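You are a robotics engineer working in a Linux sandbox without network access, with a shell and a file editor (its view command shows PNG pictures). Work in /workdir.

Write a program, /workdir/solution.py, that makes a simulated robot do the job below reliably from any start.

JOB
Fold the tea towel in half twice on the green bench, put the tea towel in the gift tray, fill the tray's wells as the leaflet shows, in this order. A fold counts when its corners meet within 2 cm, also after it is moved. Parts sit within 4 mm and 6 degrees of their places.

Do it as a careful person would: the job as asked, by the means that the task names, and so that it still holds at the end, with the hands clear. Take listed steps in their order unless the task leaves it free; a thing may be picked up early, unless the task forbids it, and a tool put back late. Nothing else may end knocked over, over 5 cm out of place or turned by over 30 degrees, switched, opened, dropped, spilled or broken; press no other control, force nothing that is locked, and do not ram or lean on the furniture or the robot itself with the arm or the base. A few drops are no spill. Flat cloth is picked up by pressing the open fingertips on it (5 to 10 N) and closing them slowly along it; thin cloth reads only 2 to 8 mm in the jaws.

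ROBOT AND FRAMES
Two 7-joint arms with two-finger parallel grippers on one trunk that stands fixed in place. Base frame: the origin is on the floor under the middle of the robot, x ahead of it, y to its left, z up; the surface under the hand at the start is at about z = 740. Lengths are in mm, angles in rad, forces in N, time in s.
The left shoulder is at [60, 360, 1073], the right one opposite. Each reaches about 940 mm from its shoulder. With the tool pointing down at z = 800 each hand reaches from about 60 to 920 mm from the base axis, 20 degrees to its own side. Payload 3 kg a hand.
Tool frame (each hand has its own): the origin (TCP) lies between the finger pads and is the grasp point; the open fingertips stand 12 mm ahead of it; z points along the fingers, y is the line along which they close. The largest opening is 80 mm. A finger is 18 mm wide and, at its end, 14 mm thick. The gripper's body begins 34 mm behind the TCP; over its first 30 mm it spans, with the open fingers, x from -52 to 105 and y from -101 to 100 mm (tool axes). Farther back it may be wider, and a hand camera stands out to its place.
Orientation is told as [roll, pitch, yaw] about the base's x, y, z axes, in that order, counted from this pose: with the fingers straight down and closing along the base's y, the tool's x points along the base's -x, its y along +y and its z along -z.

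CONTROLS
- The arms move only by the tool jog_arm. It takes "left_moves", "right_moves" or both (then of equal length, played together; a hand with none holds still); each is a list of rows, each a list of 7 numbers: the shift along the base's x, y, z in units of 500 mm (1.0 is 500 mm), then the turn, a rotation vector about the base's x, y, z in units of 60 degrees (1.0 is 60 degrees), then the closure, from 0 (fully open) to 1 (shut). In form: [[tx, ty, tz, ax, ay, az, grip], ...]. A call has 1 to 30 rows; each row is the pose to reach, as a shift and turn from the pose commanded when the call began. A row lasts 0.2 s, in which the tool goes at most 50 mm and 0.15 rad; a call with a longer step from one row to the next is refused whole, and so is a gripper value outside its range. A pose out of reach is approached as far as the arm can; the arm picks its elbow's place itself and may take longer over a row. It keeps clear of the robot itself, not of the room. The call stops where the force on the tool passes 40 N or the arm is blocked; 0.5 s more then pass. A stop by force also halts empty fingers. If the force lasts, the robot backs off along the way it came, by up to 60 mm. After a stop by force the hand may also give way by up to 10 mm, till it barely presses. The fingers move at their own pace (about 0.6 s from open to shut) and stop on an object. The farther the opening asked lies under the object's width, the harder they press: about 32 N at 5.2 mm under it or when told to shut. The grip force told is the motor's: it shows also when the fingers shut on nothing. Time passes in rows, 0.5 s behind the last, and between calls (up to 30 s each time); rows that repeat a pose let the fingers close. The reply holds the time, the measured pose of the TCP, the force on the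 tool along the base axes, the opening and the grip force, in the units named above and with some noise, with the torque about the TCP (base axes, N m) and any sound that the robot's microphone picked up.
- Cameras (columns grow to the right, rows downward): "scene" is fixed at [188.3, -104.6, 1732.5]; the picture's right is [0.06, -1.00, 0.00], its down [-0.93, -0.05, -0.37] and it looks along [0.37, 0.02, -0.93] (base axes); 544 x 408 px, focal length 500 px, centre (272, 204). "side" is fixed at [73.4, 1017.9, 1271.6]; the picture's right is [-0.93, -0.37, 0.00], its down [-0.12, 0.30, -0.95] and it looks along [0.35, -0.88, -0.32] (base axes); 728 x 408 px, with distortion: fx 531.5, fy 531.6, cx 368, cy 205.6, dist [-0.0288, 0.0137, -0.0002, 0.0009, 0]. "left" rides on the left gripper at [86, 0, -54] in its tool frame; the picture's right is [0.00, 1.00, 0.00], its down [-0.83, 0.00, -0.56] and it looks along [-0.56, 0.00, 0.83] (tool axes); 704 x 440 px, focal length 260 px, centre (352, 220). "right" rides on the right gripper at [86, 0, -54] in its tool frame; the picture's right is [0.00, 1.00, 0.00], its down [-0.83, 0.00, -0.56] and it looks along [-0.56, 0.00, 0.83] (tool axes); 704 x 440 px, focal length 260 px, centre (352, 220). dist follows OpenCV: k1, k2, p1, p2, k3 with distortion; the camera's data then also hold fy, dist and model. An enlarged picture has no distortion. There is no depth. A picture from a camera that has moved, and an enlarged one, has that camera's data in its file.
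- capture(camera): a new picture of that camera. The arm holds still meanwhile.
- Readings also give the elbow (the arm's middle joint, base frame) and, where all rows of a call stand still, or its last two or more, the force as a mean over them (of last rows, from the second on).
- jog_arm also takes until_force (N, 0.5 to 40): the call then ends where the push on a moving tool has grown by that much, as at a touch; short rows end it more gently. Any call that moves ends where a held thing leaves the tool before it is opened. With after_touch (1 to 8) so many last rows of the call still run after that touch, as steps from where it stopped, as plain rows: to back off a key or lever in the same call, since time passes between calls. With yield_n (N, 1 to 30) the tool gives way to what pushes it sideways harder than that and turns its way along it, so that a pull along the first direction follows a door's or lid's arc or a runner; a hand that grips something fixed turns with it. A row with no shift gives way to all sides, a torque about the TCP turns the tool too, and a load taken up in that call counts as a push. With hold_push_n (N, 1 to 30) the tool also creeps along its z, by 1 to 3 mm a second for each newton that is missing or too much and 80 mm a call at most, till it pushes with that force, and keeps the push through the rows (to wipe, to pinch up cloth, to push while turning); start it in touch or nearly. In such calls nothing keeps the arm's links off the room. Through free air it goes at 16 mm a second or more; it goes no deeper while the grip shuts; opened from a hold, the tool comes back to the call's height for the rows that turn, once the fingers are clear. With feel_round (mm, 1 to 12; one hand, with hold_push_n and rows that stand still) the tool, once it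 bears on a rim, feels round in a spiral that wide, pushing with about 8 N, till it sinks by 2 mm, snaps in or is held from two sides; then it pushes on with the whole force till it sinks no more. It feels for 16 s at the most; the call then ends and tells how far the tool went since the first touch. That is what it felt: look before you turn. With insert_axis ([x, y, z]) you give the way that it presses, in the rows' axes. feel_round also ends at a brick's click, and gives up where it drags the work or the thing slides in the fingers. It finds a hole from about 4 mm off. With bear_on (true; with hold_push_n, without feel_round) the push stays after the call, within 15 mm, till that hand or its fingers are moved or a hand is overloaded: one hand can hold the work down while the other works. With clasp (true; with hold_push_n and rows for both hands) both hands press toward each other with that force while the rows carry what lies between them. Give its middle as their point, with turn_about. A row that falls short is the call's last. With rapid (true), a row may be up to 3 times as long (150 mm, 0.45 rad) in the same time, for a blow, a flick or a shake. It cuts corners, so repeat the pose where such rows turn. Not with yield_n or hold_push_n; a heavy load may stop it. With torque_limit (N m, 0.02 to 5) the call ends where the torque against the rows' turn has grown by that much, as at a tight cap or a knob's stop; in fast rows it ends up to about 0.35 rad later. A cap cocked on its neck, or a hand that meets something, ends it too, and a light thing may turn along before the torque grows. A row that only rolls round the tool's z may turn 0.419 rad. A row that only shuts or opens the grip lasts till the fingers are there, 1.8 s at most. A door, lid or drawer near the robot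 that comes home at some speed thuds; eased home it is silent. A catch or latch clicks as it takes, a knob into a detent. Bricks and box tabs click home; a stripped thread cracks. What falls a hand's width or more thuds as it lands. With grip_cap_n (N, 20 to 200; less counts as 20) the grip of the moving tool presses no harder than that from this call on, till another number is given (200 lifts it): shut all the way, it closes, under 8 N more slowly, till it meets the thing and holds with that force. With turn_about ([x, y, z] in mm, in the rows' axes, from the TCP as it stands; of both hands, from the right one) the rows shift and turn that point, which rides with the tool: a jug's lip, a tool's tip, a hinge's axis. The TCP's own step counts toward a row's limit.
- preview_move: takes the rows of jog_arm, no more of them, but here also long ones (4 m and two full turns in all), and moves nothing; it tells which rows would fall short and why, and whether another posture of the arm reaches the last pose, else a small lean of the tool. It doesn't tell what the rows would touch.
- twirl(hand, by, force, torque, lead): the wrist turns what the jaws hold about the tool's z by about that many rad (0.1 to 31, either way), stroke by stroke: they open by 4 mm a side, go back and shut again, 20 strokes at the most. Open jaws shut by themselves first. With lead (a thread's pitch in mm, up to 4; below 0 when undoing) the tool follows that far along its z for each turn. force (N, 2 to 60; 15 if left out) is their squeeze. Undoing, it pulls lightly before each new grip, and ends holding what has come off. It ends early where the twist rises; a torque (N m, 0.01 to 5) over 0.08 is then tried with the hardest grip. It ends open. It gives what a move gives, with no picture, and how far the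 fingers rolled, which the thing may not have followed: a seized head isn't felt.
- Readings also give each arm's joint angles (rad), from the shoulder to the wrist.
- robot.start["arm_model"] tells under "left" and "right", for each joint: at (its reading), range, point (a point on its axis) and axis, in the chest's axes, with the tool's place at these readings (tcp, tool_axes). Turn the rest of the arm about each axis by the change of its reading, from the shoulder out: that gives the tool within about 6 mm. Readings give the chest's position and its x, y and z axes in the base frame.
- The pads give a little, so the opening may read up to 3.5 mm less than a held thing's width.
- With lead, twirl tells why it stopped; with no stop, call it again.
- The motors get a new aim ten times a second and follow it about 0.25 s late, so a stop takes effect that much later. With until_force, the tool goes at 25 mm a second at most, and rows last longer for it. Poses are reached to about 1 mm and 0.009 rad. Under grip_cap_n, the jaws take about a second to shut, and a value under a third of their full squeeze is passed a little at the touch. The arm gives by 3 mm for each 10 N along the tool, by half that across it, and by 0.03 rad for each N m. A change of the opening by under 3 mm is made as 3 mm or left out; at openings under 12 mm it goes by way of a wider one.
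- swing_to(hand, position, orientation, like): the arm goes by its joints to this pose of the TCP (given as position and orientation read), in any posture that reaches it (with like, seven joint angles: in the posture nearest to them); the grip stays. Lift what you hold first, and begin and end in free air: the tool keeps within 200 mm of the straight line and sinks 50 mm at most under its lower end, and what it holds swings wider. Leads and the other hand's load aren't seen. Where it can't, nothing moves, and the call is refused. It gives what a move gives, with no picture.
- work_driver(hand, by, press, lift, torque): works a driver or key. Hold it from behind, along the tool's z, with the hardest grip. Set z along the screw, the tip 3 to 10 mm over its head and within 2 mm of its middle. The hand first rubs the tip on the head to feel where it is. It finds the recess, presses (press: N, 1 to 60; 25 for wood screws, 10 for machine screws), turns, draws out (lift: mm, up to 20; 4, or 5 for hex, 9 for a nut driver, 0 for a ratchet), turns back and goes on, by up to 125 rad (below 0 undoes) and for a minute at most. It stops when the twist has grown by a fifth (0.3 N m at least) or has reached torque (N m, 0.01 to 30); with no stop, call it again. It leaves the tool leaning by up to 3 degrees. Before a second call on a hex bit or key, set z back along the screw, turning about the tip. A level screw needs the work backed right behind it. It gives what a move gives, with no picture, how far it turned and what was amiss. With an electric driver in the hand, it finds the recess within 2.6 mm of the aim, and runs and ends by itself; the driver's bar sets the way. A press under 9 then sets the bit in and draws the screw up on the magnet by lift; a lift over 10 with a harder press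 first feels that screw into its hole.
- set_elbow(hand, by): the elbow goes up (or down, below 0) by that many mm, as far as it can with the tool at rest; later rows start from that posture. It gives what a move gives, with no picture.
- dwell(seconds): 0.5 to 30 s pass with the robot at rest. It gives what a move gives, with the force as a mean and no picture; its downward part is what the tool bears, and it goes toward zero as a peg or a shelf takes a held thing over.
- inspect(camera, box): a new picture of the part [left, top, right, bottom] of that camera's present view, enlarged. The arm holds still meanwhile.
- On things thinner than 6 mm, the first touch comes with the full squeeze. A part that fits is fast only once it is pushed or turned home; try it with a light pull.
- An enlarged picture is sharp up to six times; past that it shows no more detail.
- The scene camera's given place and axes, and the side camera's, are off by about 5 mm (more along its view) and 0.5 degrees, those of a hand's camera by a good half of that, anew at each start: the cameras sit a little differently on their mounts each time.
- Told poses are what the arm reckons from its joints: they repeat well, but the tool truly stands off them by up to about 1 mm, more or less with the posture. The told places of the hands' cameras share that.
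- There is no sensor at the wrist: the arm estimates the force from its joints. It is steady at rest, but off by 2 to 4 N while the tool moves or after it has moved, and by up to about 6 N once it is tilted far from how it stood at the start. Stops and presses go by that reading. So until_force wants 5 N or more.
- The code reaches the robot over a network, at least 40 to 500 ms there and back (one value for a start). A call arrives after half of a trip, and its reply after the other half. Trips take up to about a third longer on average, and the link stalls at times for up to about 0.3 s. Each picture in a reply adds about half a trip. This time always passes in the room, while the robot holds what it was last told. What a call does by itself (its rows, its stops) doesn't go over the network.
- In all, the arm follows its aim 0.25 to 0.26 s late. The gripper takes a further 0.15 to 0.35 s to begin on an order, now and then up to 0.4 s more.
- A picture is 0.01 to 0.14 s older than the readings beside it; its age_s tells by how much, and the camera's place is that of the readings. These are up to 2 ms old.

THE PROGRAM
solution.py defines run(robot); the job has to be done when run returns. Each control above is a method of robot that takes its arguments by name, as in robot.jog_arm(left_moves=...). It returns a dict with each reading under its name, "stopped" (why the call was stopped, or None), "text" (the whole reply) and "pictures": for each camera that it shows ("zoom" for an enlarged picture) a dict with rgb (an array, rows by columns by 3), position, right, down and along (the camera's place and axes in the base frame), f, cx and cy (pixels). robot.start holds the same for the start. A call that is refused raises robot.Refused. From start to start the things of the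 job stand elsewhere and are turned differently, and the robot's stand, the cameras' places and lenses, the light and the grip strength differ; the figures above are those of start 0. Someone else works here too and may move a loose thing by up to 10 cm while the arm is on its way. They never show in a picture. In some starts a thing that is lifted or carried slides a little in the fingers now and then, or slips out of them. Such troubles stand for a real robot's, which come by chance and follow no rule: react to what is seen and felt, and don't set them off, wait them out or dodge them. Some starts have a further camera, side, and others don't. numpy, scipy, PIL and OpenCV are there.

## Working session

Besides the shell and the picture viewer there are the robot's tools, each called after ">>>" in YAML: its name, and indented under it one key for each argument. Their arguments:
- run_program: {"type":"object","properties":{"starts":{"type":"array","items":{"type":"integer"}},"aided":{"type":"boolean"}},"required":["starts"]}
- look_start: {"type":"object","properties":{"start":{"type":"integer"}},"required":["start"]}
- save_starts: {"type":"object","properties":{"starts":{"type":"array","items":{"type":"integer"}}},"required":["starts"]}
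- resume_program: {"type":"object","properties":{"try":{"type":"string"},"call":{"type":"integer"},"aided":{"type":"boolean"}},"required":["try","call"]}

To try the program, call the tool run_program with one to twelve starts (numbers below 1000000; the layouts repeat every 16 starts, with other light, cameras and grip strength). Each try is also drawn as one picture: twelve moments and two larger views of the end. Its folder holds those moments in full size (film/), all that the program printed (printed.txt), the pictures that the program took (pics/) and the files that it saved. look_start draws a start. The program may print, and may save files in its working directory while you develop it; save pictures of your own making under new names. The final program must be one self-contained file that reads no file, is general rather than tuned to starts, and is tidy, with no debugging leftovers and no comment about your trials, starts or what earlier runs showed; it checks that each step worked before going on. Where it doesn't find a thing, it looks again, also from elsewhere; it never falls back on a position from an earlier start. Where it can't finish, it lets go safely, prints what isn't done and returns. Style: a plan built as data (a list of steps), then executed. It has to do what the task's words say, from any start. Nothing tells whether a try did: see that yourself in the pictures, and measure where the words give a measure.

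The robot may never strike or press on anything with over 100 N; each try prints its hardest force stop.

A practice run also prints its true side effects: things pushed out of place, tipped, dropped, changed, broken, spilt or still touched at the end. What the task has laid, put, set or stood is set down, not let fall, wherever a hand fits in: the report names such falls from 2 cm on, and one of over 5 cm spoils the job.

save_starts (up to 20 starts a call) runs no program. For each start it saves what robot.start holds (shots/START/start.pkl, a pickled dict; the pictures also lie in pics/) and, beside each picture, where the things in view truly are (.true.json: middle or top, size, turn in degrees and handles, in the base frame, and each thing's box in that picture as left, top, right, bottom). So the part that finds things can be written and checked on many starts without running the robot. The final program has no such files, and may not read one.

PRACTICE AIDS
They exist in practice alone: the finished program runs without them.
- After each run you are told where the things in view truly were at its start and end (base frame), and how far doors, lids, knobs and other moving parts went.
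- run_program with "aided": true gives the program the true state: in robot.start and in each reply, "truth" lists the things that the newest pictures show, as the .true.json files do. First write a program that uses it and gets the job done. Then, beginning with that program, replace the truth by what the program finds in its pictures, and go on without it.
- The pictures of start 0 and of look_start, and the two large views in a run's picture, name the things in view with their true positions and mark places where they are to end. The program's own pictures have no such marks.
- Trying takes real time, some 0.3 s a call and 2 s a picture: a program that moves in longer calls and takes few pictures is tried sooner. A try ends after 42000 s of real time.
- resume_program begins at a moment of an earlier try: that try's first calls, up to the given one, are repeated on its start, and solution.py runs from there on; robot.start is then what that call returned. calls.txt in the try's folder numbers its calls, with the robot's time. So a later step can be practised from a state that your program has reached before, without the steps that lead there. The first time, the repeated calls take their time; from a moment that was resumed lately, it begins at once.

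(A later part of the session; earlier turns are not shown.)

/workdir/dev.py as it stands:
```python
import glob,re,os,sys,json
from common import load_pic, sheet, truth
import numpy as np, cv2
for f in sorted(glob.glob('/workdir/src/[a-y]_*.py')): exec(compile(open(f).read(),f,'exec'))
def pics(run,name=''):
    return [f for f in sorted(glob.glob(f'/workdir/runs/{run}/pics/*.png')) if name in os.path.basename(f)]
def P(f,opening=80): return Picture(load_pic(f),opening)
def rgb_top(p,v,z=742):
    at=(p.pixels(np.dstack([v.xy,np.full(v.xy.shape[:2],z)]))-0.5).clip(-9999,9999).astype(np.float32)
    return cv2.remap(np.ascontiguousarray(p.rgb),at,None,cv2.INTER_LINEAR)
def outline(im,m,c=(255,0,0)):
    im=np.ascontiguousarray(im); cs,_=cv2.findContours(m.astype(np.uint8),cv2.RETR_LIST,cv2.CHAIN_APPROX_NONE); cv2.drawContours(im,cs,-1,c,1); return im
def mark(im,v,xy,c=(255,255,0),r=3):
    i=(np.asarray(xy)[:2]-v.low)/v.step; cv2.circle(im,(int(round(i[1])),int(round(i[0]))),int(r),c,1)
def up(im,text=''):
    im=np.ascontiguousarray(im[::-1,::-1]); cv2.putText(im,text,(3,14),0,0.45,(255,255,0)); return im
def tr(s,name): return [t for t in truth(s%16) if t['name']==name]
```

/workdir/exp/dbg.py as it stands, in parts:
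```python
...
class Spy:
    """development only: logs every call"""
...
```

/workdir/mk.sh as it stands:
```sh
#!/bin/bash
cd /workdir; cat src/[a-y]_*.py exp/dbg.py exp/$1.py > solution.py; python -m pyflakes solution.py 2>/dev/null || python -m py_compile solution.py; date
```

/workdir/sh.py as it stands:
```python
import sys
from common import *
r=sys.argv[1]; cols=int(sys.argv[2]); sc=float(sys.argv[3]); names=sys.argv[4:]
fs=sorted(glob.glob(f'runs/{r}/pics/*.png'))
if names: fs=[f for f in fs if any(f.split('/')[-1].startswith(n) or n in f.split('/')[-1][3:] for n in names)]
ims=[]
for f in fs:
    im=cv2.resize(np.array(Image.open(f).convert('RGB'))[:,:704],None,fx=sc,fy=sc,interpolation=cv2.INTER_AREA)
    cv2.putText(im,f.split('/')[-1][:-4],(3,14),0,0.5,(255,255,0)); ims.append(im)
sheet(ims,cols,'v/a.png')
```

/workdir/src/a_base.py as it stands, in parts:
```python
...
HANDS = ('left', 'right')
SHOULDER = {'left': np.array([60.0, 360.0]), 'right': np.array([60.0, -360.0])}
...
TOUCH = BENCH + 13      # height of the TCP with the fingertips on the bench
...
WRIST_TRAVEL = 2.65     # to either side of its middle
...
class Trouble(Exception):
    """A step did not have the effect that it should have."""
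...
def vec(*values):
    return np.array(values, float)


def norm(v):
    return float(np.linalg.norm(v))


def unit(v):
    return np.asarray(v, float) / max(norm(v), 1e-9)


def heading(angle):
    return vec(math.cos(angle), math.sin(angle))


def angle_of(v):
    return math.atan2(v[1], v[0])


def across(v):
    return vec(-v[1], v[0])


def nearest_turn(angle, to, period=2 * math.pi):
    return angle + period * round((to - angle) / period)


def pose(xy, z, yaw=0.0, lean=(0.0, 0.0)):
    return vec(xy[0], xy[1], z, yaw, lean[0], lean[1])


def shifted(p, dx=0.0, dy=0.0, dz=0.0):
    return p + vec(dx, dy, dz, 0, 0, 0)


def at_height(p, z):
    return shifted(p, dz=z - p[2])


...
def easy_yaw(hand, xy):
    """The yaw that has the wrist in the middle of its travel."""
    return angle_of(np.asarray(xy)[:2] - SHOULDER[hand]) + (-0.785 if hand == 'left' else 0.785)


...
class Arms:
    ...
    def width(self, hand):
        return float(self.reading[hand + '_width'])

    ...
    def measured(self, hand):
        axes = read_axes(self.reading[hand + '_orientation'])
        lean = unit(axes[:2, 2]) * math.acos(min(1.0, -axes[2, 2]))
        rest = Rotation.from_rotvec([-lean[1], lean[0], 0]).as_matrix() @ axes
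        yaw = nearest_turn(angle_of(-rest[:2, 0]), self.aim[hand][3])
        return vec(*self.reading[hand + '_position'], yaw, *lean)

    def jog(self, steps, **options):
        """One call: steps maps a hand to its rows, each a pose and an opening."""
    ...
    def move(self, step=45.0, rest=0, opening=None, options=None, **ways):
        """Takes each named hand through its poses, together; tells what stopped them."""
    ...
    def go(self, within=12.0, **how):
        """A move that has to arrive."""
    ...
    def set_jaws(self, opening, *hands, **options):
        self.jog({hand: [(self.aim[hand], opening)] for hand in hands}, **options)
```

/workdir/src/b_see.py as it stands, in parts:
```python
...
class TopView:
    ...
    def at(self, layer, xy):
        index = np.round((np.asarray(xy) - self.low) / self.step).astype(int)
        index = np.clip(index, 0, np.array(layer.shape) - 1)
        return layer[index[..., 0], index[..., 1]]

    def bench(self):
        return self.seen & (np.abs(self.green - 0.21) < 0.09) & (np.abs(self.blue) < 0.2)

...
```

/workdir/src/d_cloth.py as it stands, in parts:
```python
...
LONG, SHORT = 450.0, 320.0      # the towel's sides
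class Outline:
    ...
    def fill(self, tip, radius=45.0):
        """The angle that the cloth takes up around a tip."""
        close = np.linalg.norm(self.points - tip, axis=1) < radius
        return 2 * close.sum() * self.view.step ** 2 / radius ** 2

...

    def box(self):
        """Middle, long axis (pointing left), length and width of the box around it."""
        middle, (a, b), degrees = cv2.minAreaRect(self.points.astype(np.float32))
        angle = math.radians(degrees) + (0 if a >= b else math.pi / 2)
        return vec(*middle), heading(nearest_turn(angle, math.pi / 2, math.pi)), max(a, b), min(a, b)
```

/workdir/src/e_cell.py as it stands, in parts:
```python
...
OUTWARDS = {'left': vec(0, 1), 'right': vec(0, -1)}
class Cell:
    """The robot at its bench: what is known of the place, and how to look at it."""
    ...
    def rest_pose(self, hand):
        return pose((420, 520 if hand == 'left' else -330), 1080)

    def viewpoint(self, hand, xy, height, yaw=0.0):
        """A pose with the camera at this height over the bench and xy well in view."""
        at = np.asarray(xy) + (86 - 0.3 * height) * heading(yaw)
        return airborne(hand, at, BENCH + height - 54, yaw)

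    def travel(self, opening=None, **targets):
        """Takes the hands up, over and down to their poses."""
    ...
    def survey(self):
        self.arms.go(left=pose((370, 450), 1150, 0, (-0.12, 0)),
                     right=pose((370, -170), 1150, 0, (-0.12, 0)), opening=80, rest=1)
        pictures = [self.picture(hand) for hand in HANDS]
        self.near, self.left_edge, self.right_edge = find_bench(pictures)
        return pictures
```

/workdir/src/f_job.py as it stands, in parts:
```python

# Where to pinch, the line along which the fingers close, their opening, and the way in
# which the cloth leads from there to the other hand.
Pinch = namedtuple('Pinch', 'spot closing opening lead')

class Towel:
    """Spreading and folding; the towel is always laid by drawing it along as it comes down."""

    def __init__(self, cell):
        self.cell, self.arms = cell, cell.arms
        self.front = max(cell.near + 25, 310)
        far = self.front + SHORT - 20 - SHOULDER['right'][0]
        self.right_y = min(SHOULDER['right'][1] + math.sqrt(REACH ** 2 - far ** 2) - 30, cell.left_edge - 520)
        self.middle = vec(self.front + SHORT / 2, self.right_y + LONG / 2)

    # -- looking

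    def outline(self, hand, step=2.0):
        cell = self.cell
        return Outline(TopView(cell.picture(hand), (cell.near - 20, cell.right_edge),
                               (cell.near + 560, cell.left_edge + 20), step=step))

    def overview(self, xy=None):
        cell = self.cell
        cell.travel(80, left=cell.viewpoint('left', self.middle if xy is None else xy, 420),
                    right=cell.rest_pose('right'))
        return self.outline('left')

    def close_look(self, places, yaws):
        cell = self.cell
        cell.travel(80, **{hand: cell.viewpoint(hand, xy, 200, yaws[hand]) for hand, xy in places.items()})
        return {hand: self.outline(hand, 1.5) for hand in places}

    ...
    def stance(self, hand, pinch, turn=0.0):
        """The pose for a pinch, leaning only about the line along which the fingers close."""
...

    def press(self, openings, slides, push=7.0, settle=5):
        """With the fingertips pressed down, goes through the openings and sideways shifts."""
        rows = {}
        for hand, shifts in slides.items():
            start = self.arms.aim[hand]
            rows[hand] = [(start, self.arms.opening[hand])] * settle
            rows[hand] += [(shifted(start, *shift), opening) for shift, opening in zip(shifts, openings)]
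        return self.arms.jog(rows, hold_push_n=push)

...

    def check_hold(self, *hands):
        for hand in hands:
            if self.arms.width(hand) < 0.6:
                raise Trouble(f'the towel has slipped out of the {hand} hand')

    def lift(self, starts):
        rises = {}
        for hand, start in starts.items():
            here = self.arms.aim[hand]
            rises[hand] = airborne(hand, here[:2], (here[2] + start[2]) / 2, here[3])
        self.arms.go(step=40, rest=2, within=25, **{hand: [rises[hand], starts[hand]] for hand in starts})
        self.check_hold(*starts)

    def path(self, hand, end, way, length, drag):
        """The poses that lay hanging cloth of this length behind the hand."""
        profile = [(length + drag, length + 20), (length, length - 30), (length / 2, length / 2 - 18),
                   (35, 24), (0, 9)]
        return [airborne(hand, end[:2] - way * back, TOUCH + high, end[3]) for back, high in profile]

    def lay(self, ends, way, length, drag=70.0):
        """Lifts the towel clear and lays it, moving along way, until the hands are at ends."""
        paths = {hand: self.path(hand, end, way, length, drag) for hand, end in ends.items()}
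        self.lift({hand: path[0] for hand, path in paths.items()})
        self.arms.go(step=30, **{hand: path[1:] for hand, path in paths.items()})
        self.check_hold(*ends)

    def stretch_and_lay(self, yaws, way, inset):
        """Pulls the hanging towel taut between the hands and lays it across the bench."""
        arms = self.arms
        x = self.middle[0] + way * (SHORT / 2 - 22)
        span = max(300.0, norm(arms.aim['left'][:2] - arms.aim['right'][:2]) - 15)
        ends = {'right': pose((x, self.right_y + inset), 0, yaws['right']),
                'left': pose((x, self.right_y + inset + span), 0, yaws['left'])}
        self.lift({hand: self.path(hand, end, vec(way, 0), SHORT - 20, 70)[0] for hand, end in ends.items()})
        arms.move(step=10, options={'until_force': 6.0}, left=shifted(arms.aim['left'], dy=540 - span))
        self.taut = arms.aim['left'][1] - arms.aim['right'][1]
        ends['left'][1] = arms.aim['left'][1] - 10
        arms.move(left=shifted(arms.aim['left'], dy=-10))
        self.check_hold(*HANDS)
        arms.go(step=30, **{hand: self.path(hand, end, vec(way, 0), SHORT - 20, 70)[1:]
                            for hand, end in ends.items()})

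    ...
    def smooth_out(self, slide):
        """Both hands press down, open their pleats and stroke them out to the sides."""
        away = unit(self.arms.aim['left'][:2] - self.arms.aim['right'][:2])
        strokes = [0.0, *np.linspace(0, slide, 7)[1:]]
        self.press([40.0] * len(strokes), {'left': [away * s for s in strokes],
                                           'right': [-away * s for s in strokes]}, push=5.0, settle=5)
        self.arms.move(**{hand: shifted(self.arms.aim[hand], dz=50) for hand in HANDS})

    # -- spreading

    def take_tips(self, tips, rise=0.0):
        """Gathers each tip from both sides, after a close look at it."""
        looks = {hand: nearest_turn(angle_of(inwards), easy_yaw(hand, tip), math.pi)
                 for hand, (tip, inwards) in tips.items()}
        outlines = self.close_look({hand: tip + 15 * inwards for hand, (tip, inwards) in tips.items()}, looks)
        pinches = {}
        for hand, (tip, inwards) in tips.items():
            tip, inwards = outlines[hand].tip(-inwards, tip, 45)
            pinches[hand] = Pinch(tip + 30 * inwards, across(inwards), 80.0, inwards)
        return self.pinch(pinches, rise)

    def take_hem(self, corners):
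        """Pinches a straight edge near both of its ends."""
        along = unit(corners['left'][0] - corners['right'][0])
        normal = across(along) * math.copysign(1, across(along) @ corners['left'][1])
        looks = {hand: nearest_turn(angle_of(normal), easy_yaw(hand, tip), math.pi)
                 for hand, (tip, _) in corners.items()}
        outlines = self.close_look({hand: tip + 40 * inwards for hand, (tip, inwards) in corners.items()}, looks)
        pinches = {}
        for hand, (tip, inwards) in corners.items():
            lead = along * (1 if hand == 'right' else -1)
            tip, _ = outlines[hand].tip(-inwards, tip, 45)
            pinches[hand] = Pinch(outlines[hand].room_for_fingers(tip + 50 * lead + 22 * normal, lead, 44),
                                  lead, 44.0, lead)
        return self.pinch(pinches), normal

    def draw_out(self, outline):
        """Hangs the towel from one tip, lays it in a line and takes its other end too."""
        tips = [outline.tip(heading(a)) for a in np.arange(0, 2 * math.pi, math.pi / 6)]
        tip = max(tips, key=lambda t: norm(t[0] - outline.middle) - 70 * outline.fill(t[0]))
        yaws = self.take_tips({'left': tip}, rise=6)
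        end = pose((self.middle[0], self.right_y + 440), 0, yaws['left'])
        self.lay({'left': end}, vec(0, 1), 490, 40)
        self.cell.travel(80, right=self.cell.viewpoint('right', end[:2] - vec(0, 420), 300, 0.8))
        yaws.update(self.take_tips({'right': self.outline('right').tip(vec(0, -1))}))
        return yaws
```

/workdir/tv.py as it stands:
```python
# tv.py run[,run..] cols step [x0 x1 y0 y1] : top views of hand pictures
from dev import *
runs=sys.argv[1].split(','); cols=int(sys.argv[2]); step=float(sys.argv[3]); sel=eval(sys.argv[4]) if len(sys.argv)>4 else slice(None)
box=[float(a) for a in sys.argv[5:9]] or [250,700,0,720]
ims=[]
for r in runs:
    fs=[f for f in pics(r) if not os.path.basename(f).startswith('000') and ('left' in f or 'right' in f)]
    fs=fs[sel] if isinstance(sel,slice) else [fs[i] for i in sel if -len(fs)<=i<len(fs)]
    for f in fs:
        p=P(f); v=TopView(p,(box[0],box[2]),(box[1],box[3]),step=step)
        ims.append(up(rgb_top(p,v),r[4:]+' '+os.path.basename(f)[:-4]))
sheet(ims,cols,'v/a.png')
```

```bash
cd /workdir && short(){ sed -e 's/jog_arm //' -e 's/(the readings.*measured one//' -e 's/the force on the tool passed its limit/LIM/' | cut -c1-${1:-200}; }; grep -h LIM <(cat runs/024_start{0,12,6,4,16}/log.txt | short 210); echo; sed -n '/^17 /,/^27 /p' runs/024_start13/log.txt | short 330; echo;  grep -h 'stretch_and_lay t' runs/024_start{0,22,9}/log.txt | grep -i stop | short 300 | head -4; python tv.py 024_start0,024_start12,024_start22,024_start9 5 2.6 '[2,6,9,12,15]' 250 800 -100 640
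```

```text
9 take_tips>pinch>press t=13 stopped in row 8 (left hand): LIM at 46 N  | l [419 112 753] F[-1 0 -2] w71.5 | r [420 -330 1080] F[0 -0 1] w79.9
18 take_tips>pinch>press t=30 stopped in row 6 (left hand): LIM at 40 N  | l [409 112 753] F[1 -0 -1] w79.9 | r [420 -330 1080] F[0 0 1] w79.9
44 take_tips>pinch>press t=108 stopped in row 6 (left hand): LIM at 40 N  | l [326 500 755] F[1 2 0] w64.4 | r [575 152 754] F[1 -1 -0] w49.8
45  t=108 stopped in row 1 (left hand): LIM at 60 N  | l [327 501 753] F[-1 1 -2] w74.5 | r [576 153 754] F[-0 0 0] w20.2
53 take_tips>pinch>press t=126 stopped in row 8 (left hand): LIM at 40 N  | l [328 499 754] F[2 2 1] w70.8 | r [419 -331 1080] F[-0 -2 -1] w80.1
54  t=127 stopped in row 1 (left hand): LIM at 41 N  | l [329 500 753] F[0 1 1] w79.8 | r [420 -330 1080] F[0 -1 -1] w80.1
62 take_tips>pinch>press t=140 stopped in row 8 (left hand): LIM at 51 N  | l [329 499 754] F[-2 0 2] w58.5 | r [419 -330 1080] F[1 -2 -2] w80.1
63  t=141 stopped in row 1 (left hand): LIM at 40 N  | l [332 500 752] F[0 2 1] w63.6 | r [420 -330 1080] F[1 -1 -1] w80.1
11 take_tips>pinch>press t=22 stopped in row 8 (left hand): LIM at 40 N  | l [396 84 752] F[1 0 0] w72.1 | r [420 -330 1080] F[1 1 0] w79.9
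22 take_tips>pinch>press t=46 stopped in row 8 (left hand): LIM at 40 N  | l [398 79 752] F[-3 4 2] w39.3 | r [420 -330 1080] F[0 1 0] w79.9
63 take_tips>pinch>press t=185 stopped in row 6 (left hand): LIM at 40 N  | l [662 481 752] F[-0 0 2] w49.4 | r [398 262 752] F[2 -1 1] w39.8
9 take_tips>pinch>press t=12 stopped in row 8 (left hand): LIM at 52 N  | l [420 113 752] F[-1 -0 -1] w39.9 | r [420 -330 1080] F[-0 -0 -1] w80.2
18 take_tips>pinch>press t=27 stopped in row 9 (left hand): LIM at 40 N  | l [418 120 753] F[-0 0 -2] w19.4 | r [420 -330 1080] F[-0 -2 -0] w80.2

17 capture take_tips>close_look>outline
18 take_tips>pinch>travel t=44  | l [516 508 762] F[2 -0 2] w2.9 | r [430 60 758] F[-1 0 1] w79.9
19 take_tips>pinch>press t=49  | l [516 508 762] F[2 1 2] w2.9 | r [430 59 752] F[-2 -2 7] w12.1
      [592 112 741] [437 27 749] [546 382 741] [523 537 757] open 0.44 top 784.0
20 stretch_and_lay>lift t=52  | l [284 520 1073] F[2 -0 1] w2.9 | r [284 78 1073] F[-0 1 1] w11.9
      [373 196 824] [297 52 1080] [309 418 862] [291 549 1067] open 0.28 top 1094.0
21 stretch_and_lay t=57 stopped in row 10 (right hand): the held thing left the tool; the commanded pose is now the measured one | l [285 610 1073] F[3 1 1] w2.9 | r [284 78 1073] F[-0 1 1] w2.2
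      [309 709 691] [287 573 584] [241 723 892] [291 639 1067] open 0.09 top 1090.0
22 stretch_and_lay t=58  | l [284 600 1072] F[1 0 1] w2.9 | r [284 78 1073] F[-0 1 1] w0.0
      [377 631 682] [253 404 601] [285 581 843] [291 629 1067] open 0.16 top 1090.0
## #22 TROUBLE the towel has slipped out of the right hand taut 532 l c3 [ 29 230] w2.9 r c3 [551 553] w0.0 open 0.16
23  t=60  | l [285 600 800] F[1 0 1] w2.9 | r [283 78 800] F[-1 1 0] w0.0
      [369 556 408] [235 569 300] [278 567 572] [292 628 794] open 0.1 top 817.0
24 let_go>set_jaws t=62  | l [285 600 800] F[1 0 2] w79.9 | r [283 78 800] F[-1 1 0] w79.6
      [347 577 1] [152 536 1] [318 524 5] [315 615 21] open 0.2 top 57.0
25 let_go t=63  | l [285 601 850] F[2 -0 2] w79.9 | r [284 78 849] F[0 0 1] w79.6
26 overview>travel t=68  | l [477 292 1106] F[2 2 0] w79.9 | r [419 -331 1080] F[1 -0 2] w79.6
27 capture overview>outline

37 stretch_and_lay t=79 stopped in row 11 (left hand): the force on the tool changed by as much as was asked; the commanded pose now lies on the row's line, as far along as the tool got | l [281 582 1073] F[1 -4 -1] w3.1 | r [281 83 1073] F[0 3 1] w2.2
50 stretch_and_lay t=115 stopped in row 11 (left hand): the force on the tool changed by as much as was asked; the commanded pose now lies on the row's line, as far along as the tool got | l [744 511 1070] F[0 -4 -0] w2.7 | r [743 85 1073] F[1 4 3] w3.8
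64 stretch_and_lay t=153 stopped in row 3 (left hand): the force on the tool changed by as much as was asked; the commanded pose now lies on the row's line, as far along as the tool got | l [279 430 1071] F[-0 -4 -1] w3.8 | r [280 82 1072] F[0 3 1] w2.5
19 stretch_and_lay t=50 stopped in row 11 (left hand): the force on the tool changed by as much as was asked; the commanded pose now lies on the row's line, as far along as the tool got | l [284 606 1071] F[-0 -4 0] w2.0 | r [284 80 1074] F[-1 5 -1] w3.4
```

View /workdir/v/a.png

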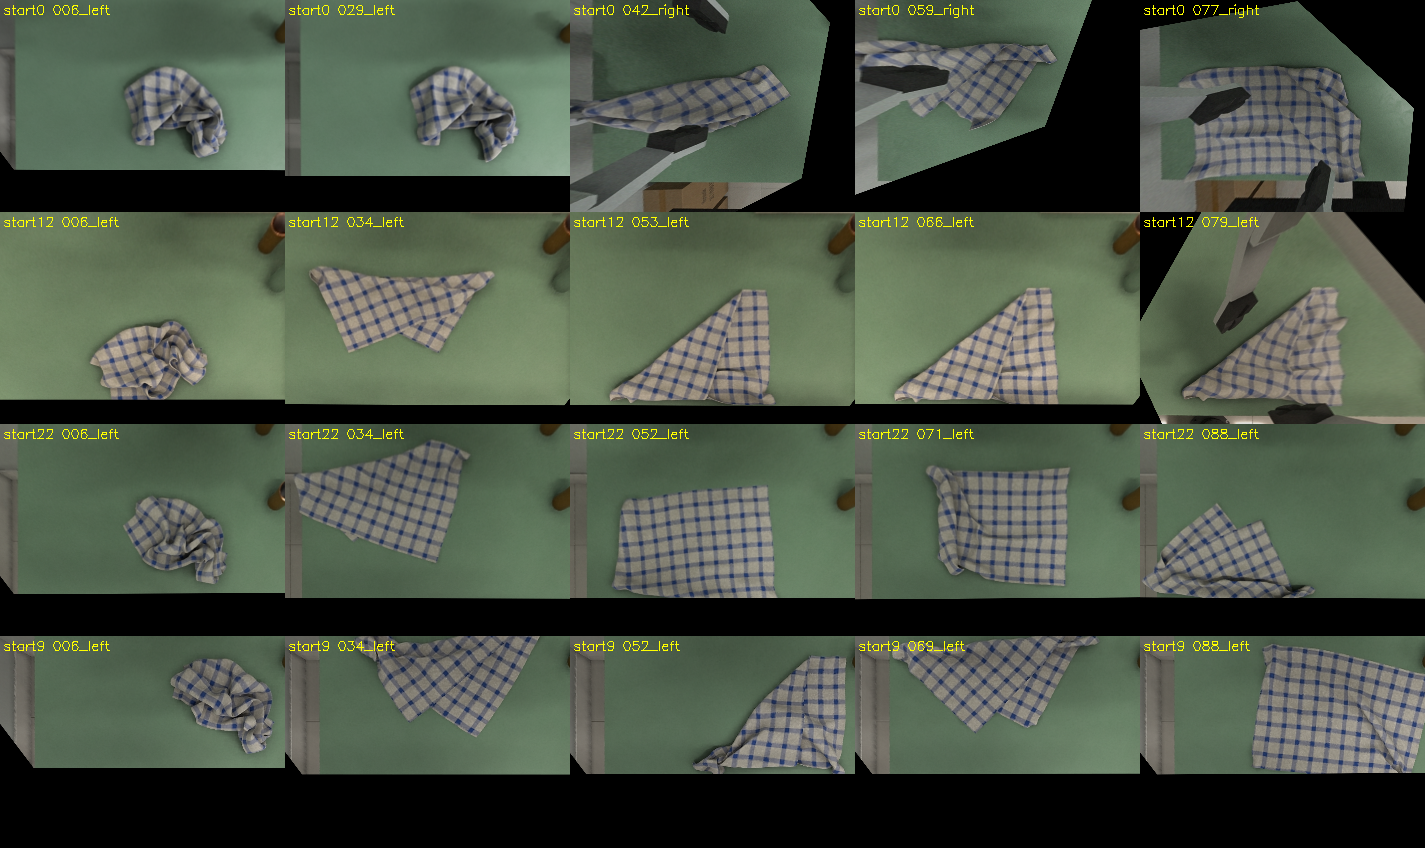

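```bash
cd /workdir && cat > lg.sh <<'EOF'
#!/bin/bash
# lg.sh run from to [width]
sed -n "/^$2 /,/^$3 /p" /workdir/runs/$1/log.txt | sed -e 's/jog_arm //' -e 's/(the readings.*measured one//' -e 's/the force on the tool passed its limit/LIM/' -e 's/the force on the tool changed.*tool got/FORCE/' -e 's/; the commanded pose is now the measured one//' | cut -c1-${4:-190}
EOF
chmod +x lg.sh; ./lg.sh 024_start4 8 35 | grep -v capture; python sh.py 024_start4 3 0.6 03 04
```

```text
9 take_tips>pinch>travel t=19  | l [365 110 886] F[-0 1 1] w80.1 | r [419 -330 1080] F[2 0 -0] w80.1
10 take_tips>pinch>travel t=22  | l [372 112 764] F[-0 1 0] w80.1 | r [419 -331 1080] F[2 0 -0] w80.1
11 take_tips>pinch>press t=30  | l [372 112 754] F[-1 0 2] w3.1 | r [419 -330 1080] F[2 1 -1] w80.1
      [390 117 741] [468 88 742] [375 312 741] [319 210 762] open 0.29 top 801.0
12 draw_out>lay>lift t=35  | l [470 52 1262] F[1 1 -1] w3.1 | r [419 -330 1080] F[1 0 -1] w80.1
      [471 34 1248] [445 12 1066] [480 9 811] [435 75 933] open 0.09 top 1292.0
13 draw_out>lay t=41  | l [470 581 761] F[1 -0 1] w3.1 | r [419 -330 1080] F[2 0 -1] w80.1
      [471 564 747] [463 451 741] [475 113 741] [462 348 741] open 0.43 top 794.0
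14 draw_out>travel t=45  | l [470 582 761] F[1 1 1] w3.1 | r [467 159 986] F[0 -1 0] w80.1
16 take_tips>close_look>travel t=48  | l [470 582 761] F[0 1 1] w3.1 | r [485 159 886] F[1 -1 0] w80.1
18 take_tips>pinch>travel t=51  | l [470 582 761] F[0 1 1] w3.1 | r [481 148 758] F[3 0 0] w80.1
19 take_tips>pinch>press t=56  | l [470 582 761] F[0 1 1] w3.1 | r [482 150 754] F[4 1 8] w2.6
      [471 564 747] [463 451 741] [462 126 764] [462 347 741] open 0.36 top 794.0
20 stretch_and_lay>lift t=60  | l [238 569 1072] F[-1 1 -0] w3.1 | r [237 150 1072] F[2 -1 -0] w2.6
      [238 552 1058] [220 505 873] [223 123 1082] [230 304 832] open 0.19 top 1102.0
21 stretch_and_lay t=66 stopped in row 13 (left hand): FORCE | l [238 682 1071] F[-0 -5 -1] w2.9 | r [237 153 1073] F[2 4 -3] w2.6
      [239 664 1057] [231 503 874] [223 125 1083] [235 363 882] open 0.14 top 1089.0
22 stretch_and_lay t=67  | l [238 672 1071] F[-0 -2 0] w2.9 | r [237 153 1072] F[2 3 -3] w2.6
      [239 655 1057] [231 502 867] [223 125 1083] [235 357 874] open 0.13 top 1090.0
23 stretch_and_lay t=72  | l [608 671 761] F[-0 -2 0] w2.9 | r [606 153 762] F[1 3 0] w2.6
      [609 653 747] [411 500 741] [593 125 772] [427 358 744] open 0.46 top 779.0
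## #23 draw taut 530 l c0 [ 22 261] w2.9 r c2 [ 32 273] w2.6 open 0.46
24 let_go>set_jaws t=74  | l [608 672 763] F[-0 1 0] w80.1 | r [607 152 761] F[2 0 -1] w80.1
      [594 668 741] [400 543 741] [645 233 750] [445 389 744] open 0.47 top 790.0
25 let_go t=75  | l [608 672 812] F[0 -0 0] w80.1 | r [607 152 812] F[2 0 -2] w80.1
      [585 682 781] [400 544 741] [645 233 751] [445 389 744] open 0.47 top 827.0
26 overview>travel t=80  | l [430 367 1106] F[-0 1 -0] w80.1 | r [418 -330 1079] F[1 -1 -0] w80.1
      [416 344 1082] [427 305 840] [639 328 743] [389 283 744] open 0.14 top 1119.0
      [416 343 1082] [431 299 840] [639 328 743] [387 286 743] open 0.14 top 1119.0
## look #27 box 443 211 area 43 open 0.14
28 take_tips>close_look>travel t=85  | l [417 309 887] F[-0 1 -1] w80.1 | r [739 188 885] F[2 1 -0] w80.1
      [406 280 859] [374 260 741] [643 335 745] [387 286 741] open 0.21 top 901.0
## #30 TROUBLE no corner of the towel is where it should lie taut 530 l c0 [ 41 150] w80.1 r c2 [224 346] w80.1 open 0.21
31 overview>travel t=91  | l [430 368 1107] F[-1 2 1] w80.1 | r [419 -330 1080] F[3 2 -1] w80.1
      [415 339 1079] [404 302 841] [646 333 741] [387 284 744] open 0.15 top 1120.0
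      [416 340 1079] [406 301 840] [646 333 741] [387 284 744] open 0.15 top 1119.0
## look #32 box 469 217 area 47 open 0.15
33 take_tips>close_look>travel t=96  | l [793 78 886] F[-0 1 -0] w80.1 | r [419 -330 1080] F[3 -1 -0] w80.1
      [543 182 784] [552 161 741] [649 328 741] [409 256 741] open 0.3 top 798.0
## #34 TROUBLE the towel is not in view taut 530 l c0 [289 293] w80.1 r c0 [603 611] w80.1 open 0.3
35 overview>travel t=101  | l [430 368 1107] F[1 1 0] w80.1 | r [419 -330 1080] F[2 -1 0] w80.1
```

View /workdir/v/a.png

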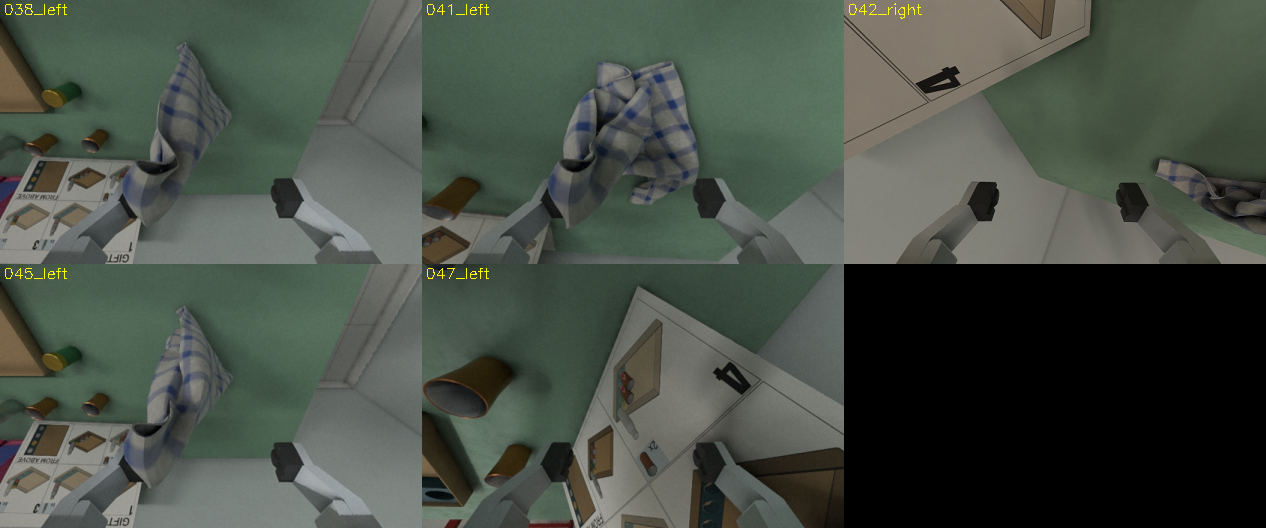

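```bash
cd /workdir && python - <<'EOF'
s=open('src/d_cloth.py').read()
s=s.replace('''    def box(self):''','''    def cross_section(self, spot, direction):
        """The middle and half the width of the cloth along a line through spot."""
        steps = np.arange(70.0)
        runs = [np.argmin(np.append(self.view.at(self.mask, spot + side * steps[:, None] * direction), False))
                for side in (1, -1)]
        return spot + direction * np.clip((runs[0] - runs[1]) / 2, -15, 15), sum(runs) / 2

    def weave(self, spot, radius=40.0):
        """The direction of the stripes, as a complex number at four times their angle."""
        along_x, along_y = np.gradient(ndimage.gaussian_filter(self.view.blue, 2 / self.view.step))
        close = (self.depth > 8) & (np.linalg.norm(self.view.xy - spot, axis=-1) < radius)
        slopes = (along_x + 1j * along_y)[close] + 1e-9
        return np.sum(slopes ** 4 / np.abs(slopes) ** 2) / (np.sum(np.abs(slopes) ** 2) + 1e-12)

    def straight(self, a, b, slack=14.0):
        """Whether the outline runs straight from a to b."""
        line = a + (b - a) * np.linspace(0.1, 0.9, 20)[:, None]
        inwards = across(unit(b - a))
        inwards *= math.copysign(slack, inwards @ (self.middle - a))
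        return self.view.at(self.mask, line + inwards).all() and not self.view.at(self.mask, line - inwards).any()

    def box(self):''')
open('src/d_cloth.py','w').write(s)

s=open('src/f_job.py').read()
def rep(a,b,new):
    global s
    i=s.index(a); j=s.index(b,i) if b else len(s); s=s[:i]+new+s[j:]
s=s.replace("""# Where to pinch, the line along which the fingers close, their opening, and the way in
# which the cloth leads from there to the other hand.
Pinch = namedtuple('Pinch', 'spot closing opening lead')""","""# Where to pinch, the line along which the fingers close, their opening, the way in which
# the cloth leads from there to the other hand, and whether the fingertips stand on it.
Pinch = namedtuple('Pinch', 'spot closing opening lead on_cloth', defaults=[True])""")
rep("        self.front = max","    # -- looking",'''        self.lay_ends = {-1: cell.near + 67, 1: cell.near + 385}
        reach = SHOULDER['right'][1] + math.sqrt(835 ** 2 - (self.lay_ends[1] - SHOULDER['right'][0]) ** 2)
        self.right_y = np.clip(reach - 50, cell.left_edge - 690, cell.left_edge - 530)
        self.middle = vec(cell.near + 220, self.right_y + LONG / 2)

''')
rep("    def overview","    def close_look",'''    def overview(self, xy=None):
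        cell = self.cell
        targets = {'left': cell.viewpoint('left', self.middle if xy is None else xy, 420)}
        if self.arms.opening['right'] > 0:
            targets['right'] = cell.rest_pose('right')
        cell.travel(**targets)
        return self.outline('left')

''')
s=s.replace("cell.travel(80, **{hand: cell.viewpoint","cell.travel(**{hand: cell.viewpoint")
rep("    def press(","    def check_hold",'''    def press(self, strokes, push=7.0, settle=5):
        """With the fingertips pressed down, takes each hand through its shifts and openings."""
        rows = {}
        for hand, stroke in strokes.items():
            start = self.arms.aim[hand]
            rows[hand] = [(start, self.arms.opening[hand])] * settle
            rows[hand] += [(shifted(start, *shift), opening) for shift, opening in stroke]
        return self.arms.jog(rows, hold_push_n=push)

    def pinch(self, pinches, rise=0.0):
        """Pinches the cloth up; tells for each hand the yaw that has it leading inwards."""
        stances, yaws = {}, {}
        for hand, pinch in pinches.items():
            turn = nearest_turn(angle_of(-OUTWARDS[hand]) - angle_of(pinch.lead), 0)
            stances[hand] = shifted(self.stance(hand, pinch, turn), dz=rise if pinch.on_cloth else 0)
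            easy = easy_yaw(hand, self.middle + OUTWARDS[hand] * LONG / 2)
            yaws[hand] = np.clip(stances[hand][3] + turn, easy - WRIST_TRAVEL + 0.5, easy + WRIST_TRAVEL - 0.5)
            self.arms.opening[hand] = pinch.opening
        self.cell.travel(**stances)
        strokes = {hand: [((0, 0), pinch.opening / 2), ((0, 0), 0)]
                   for hand, pinch in pinches.items() if pinch.on_cloth}
        if strokes:
            self.press(strokes, settle=5 + round(rise / 3))
        for hand in pinches.keys() - strokes.keys():
            self.arms.move(step=2, **{hand: shifted(stances[hand], dz=-3.7)})
            self.arms.set_jaws(0, hand)
        if not all(1.5 < self.arms.width(hand) < 14 for hand in pinches):
            raise Trouble('the towel is not between the fingers')
        return yaws

''')
rep("    def stretch_and_lay","    # -- spreading",'''    def stretch_and_lay(self, yaws, way, inset, longest):
        """Pulls the hanging towel taut between the hands and lays it across the bench."""
        arms = self.arms
        span = np.clip(norm(arms.aim['left'][:2] - arms.aim['right'][:2]) - 15, 300, longest - 15)
        ends = {'right': pose((self.lay_ends[way], self.right_y + inset), 0, yaws['right']),
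                'left': pose((self.lay_ends[way], self.right_y + inset + span), 0, yaws['left'])}
        self.lift({hand: self.path(hand, end, vec(way, 0), SHORT - 20, 50)[0] for hand, end in ends.items()})
        arms.move(step=10, options={'until_force': 5.5}, left=shifted(arms.aim['left'], dy=longest - span))
        self.check_hold(*HANDS)
        taut = arms.aim['left'][1] - arms.aim['right'][1]
        ends['left'][1] = ends['right'][1] + 0.96 * taut
        arms.go(step=30, **{hand: self.path(hand, end, vec(way, 0), SHORT - 20, 50) for hand, end in ends.items()})
        self.check_hold(*HANDS)
        return taut

    def let_go(self, *hands):
        """Opens just above the bench and rises."""
        arms = self.arms
        hands = [hand for hand in hands if arms.opening[hand] < 80]
        if hands:
            arms.move(**{hand: at_height(arms.aim[hand], max(arms.aim[hand][2], TOUCH + 7)) for hand in hands})
            arms.set_jaws(80, *hands)
            arms.move(**{hand: shifted(arms.aim[hand], dz=50) for hand in hands})

    def smooth_out(self, slide):
        """Both hands press down, open their pleats and stroke them out to the sides."""
        away = unit(self.arms.aim['left'][:2] - self.arms.aim['right'][:2])
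        self.press({hand: [(side * away * s, 40.0) for s in np.linspace(0, slide, 7)]
                    for hand, side in zip(HANDS, (1, -1))}, push=5.0)
        self.arms.move(**{hand: shifted(self.arms.aim[hand], dz=50) for hand in HANDS})
        self.arms.opening.update(left=80.0, right=80.0)

''')
rep("            pinches[hand] = Pinch(tip + 30","        return self.pinch(pinches, rise)",'''            spot, half = outlines[hand].cross_section(tip + 40 * inwards, across(inwards))
            if half >= 28:
                pinches[hand] = Pinch(spot, across(inwards), np.clip(2 * half - 22, 42, 80), inwards)
            else:
                pinches[hand] = Pinch(spot - 10 * inwards, across(inwards), 79.0, inwards, False)
''')
s=s.replace("        return self.pinch(pinches), normal","        return self.pinch(pinches)")
rep("    def draw_out",None,'''    def draw_diagonal(self, tip, rise):
        """Hung from one tip, the towel ends in the opposite corner; it is stretched between the two."""
        yaws = self.take_tips({'left': tip}, rise)
        end = pose((self.middle[0], self.right_y + 490), 0, yaws['left'])
        self.lay({'left': end}, vec(0, 1), 490, 40)
        self.cell.travel(right=self.cell.viewpoint('right', end[:2] - vec(0, 420), 300, 0.8))
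        yaws.update(self.take_tips({'right': self.outline('right').tip(vec(0, -1))}))
        return self.stretch_and_lay(yaws, -1, 0, 510)

    def upper_corner(self, outline):
        """Of the corners that the diagonal lay shows, the one whose stripes run on over the middle."""
        upper = outline.weave(vec(self.lay_ends[-1] + 100, self.right_y + 240))
        corners = [outline.tip(unit(vec(1, 0) + 0.5 * OUTWARDS[hand])) for hand in HANDS]
        likeness = [np.cos(np.angle(outline.weave(tip + 50 * inwards) / upper)) for tip, inwards in corners]
        self.note = np.round(likeness, 2), abs(upper)
        return corners[int(np.argmax(likeness))], max(likeness)

    def turn_open(self, outline, corner):
        """Turns the upper corner over like a page and lays the towel from its long edge."""
        if corner[0][1] > self.right_y + 240:
            tips, yaws = {'left': corner}, {'right': self.arms.aim['right'][3]}
            far_end = self.arms.aim['right'][:2] - vec(0, 35)
        else:
            tips, yaws = {'right': corner, 'left': outline.tip(vec(0, 1))}, {}
            far_end = tips['left'][0]
            self.let_go('right')
        self.note = self.note, list(tips), norm(far_end - corner[0])
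        if norm(far_end - corner[0]) < 395:
            return None
        yaws.update(self.take_tips(tips))
        return self.stretch_and_lay(yaws, 1, 20, 420)
''')
open('src/f_job.py','w').write(s)
EOF
cat > exp/t4.py <<'EOF'
def run(robot):
    robot=Spy(robot)
    cell=Cell(robot); cell.survey(); t=Towel(cell); A=cell.arms
    def note(tag,taut=0):
        c=robot.cor; d={h:np.linalg.norm(c-A.measured(h)[:3],axis=1) for h in HANDS}
        robot.log.write(f"## #{robot.n} {tag} {taut or 0:.0f} "+' '.join(f"{h[0]} c{d[h].argmin()} {np.sort(d[h])[:2].astype(int)} w{A.width(h)}" for h in HANDS)+f" open {robot.open}\n")
    def look(xy=None):
        o=t.overview(xy); m,ax,L,W=o.box(); c=robot.cor
        robot.log.write(f"##    look #{robot.n} box {L:.0f} {W:.0f} area {o.area/1440:.0f} open {robot.open} z{(c[:,2]-740).astype(int)} sides {[round(norm(c[i]-c[(i+1)%4])) for i in range(4)]}\n"); return o
    def best(o):
        tips=[o.tip(heading(a)) for a in np.arange(0,2*math.pi,math.pi/6)]
        return max(tips,key=lambda t:norm(t[0]-o.middle)-70*o.fill(t[0]))
    o=look((cell.near+200,cell.left_edge-420)); tip=best(o)
    for i in range(3):
        try:
            note('draw',t.draw_diagonal(tip,6 if i==0 else 0)); t.let_go('left'); o=look()
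            tip,like=t.upper_corner(o)
            taut=t.turn_open(o,tip); note(f'open {t.note}',taut); t.let_go(*HANDS)
            if taut is None: continue
            way=1
            for k in range(2):
                o=look()
                tips={h:o.tip(unit(vec(-way,0)+0.8*OUTWARDS[h])) for h in HANDS}
                a,b=tips['left'][0],tips['right'][0]
                robot.log.write(f"##    hem {norm(a-b):.0f} {o.straight(a,b)}\n")
                if not(o.straight(a,b) and 420<norm(a-b)<470): break
                way=-way
                note('hem',t.stretch_and_lay(t.take_hem(tips),way,70,320)); t.smooth_out(35)
            else:
                look(); return
            tip=min(tips.values(),key=lambda t:abs(o.fill(t[0])-1.57))
        except Trouble as e:
            note('TROUBLE '+str(e))
            held=[h for h in HANDS if A.opening[h]<5 and A.width(h)>0.6 and A.aim[h][2]>800]
            if held:
                other='left' if held[0]=='right' else 'right'
                t.let_go(other); cell.travel(**{other:cell.rest_pose(other)})
                t.lay({held[0]:pose(t.middle+OUTWARDS[held[0]]*150,0,A.aim[held[0]][3])},OUTWARDS[held[0]],400,0)
            t.let_go(*HANDS); o=look(); tip=best(o)
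EOF
./mk.sh t4; python mock.py '[(500,200,180,300,.3),(500,300,200,400,.4),(540,330,320,450,0)]' && grep '^##' /tmp/mk/log.txt
```

```text
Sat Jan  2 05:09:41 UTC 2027
mock ok 150.3000000000001
##    look #5 box 302 182 area 38 open 0.3 z[1 1 1 1] sides [0, 0, 0, 0]
## #22 draw 510 l c0 [678 678] w3.0 r c0 [414 414] w3.0 open 0.3
##    look #27 box 402 202 area 52 open 0.3 z[1 1 1 1] sides [0, 0, 0, 0]
## #38 open ((array([1., 1.], dtype=float32), np.float32(0.7893935)), ['right', 'left'], 397.8592716024097) 420 l c0 [869 869] w3.0 r c0 [732 732] w3.0 open 0.3
##    look #43 box 450 304 area 96 open 0.3 z[1 1 1 1] sides [0, 0, 0, 0]
##    hem 444 True
## #52 hem 320 l c0 [593 593] w3.0 r c0 [428 428] w3.0 open 0.3
##    look #57 box 450 304 area 96 open 0.3 z[1 1 1 1] sides [0, 0, 0, 0]
##    hem 446 True
## #66 hem 320 l c0 [845 845] w3.0 r c0 [739 739] w3.0 open 0.3
##    look #71 box 450 304 area 96 open 0.3 z[1 1 1 1] sides [0, 0, 0, 0]
```

```bash
cd /workdir && python - <<'EOF'
s=open('src/f_job.py').read()
old=s[s.index("        strokes = {hand: [((0, 0), pinch.opening / 2)"):s.index("        if strokes:")]
s=s.replace(old,'''        strokes = {hand: [(pinch.lead * slack * shift, pinch.opening * part)
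                          for shift, part in [(0.33, 1), (0.67, 1), (1, 1), (1, 0.5), (1, 0)][0 if slack else 3:]]
                   for hand, pinch in pinches.items() if pinch.on_cloth}
''').replace("def pinch(self, pinches, rise=0.0):","def pinch(self, pinches, rise=0.0, slack=0.0):").replace("        return self.pinch(pinches)\n","        return self.pinch(pinches, slack=22.0)\n")
open('src/f_job.py','w').write(s)
EOF
./mk.sh t4; python mock.py '[(500,200,180,300,.3),(500,300,200,400,.4),(540,330,320,450,0)]'
```

```text
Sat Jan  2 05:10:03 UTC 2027
mock ok 151.50000000000009
```

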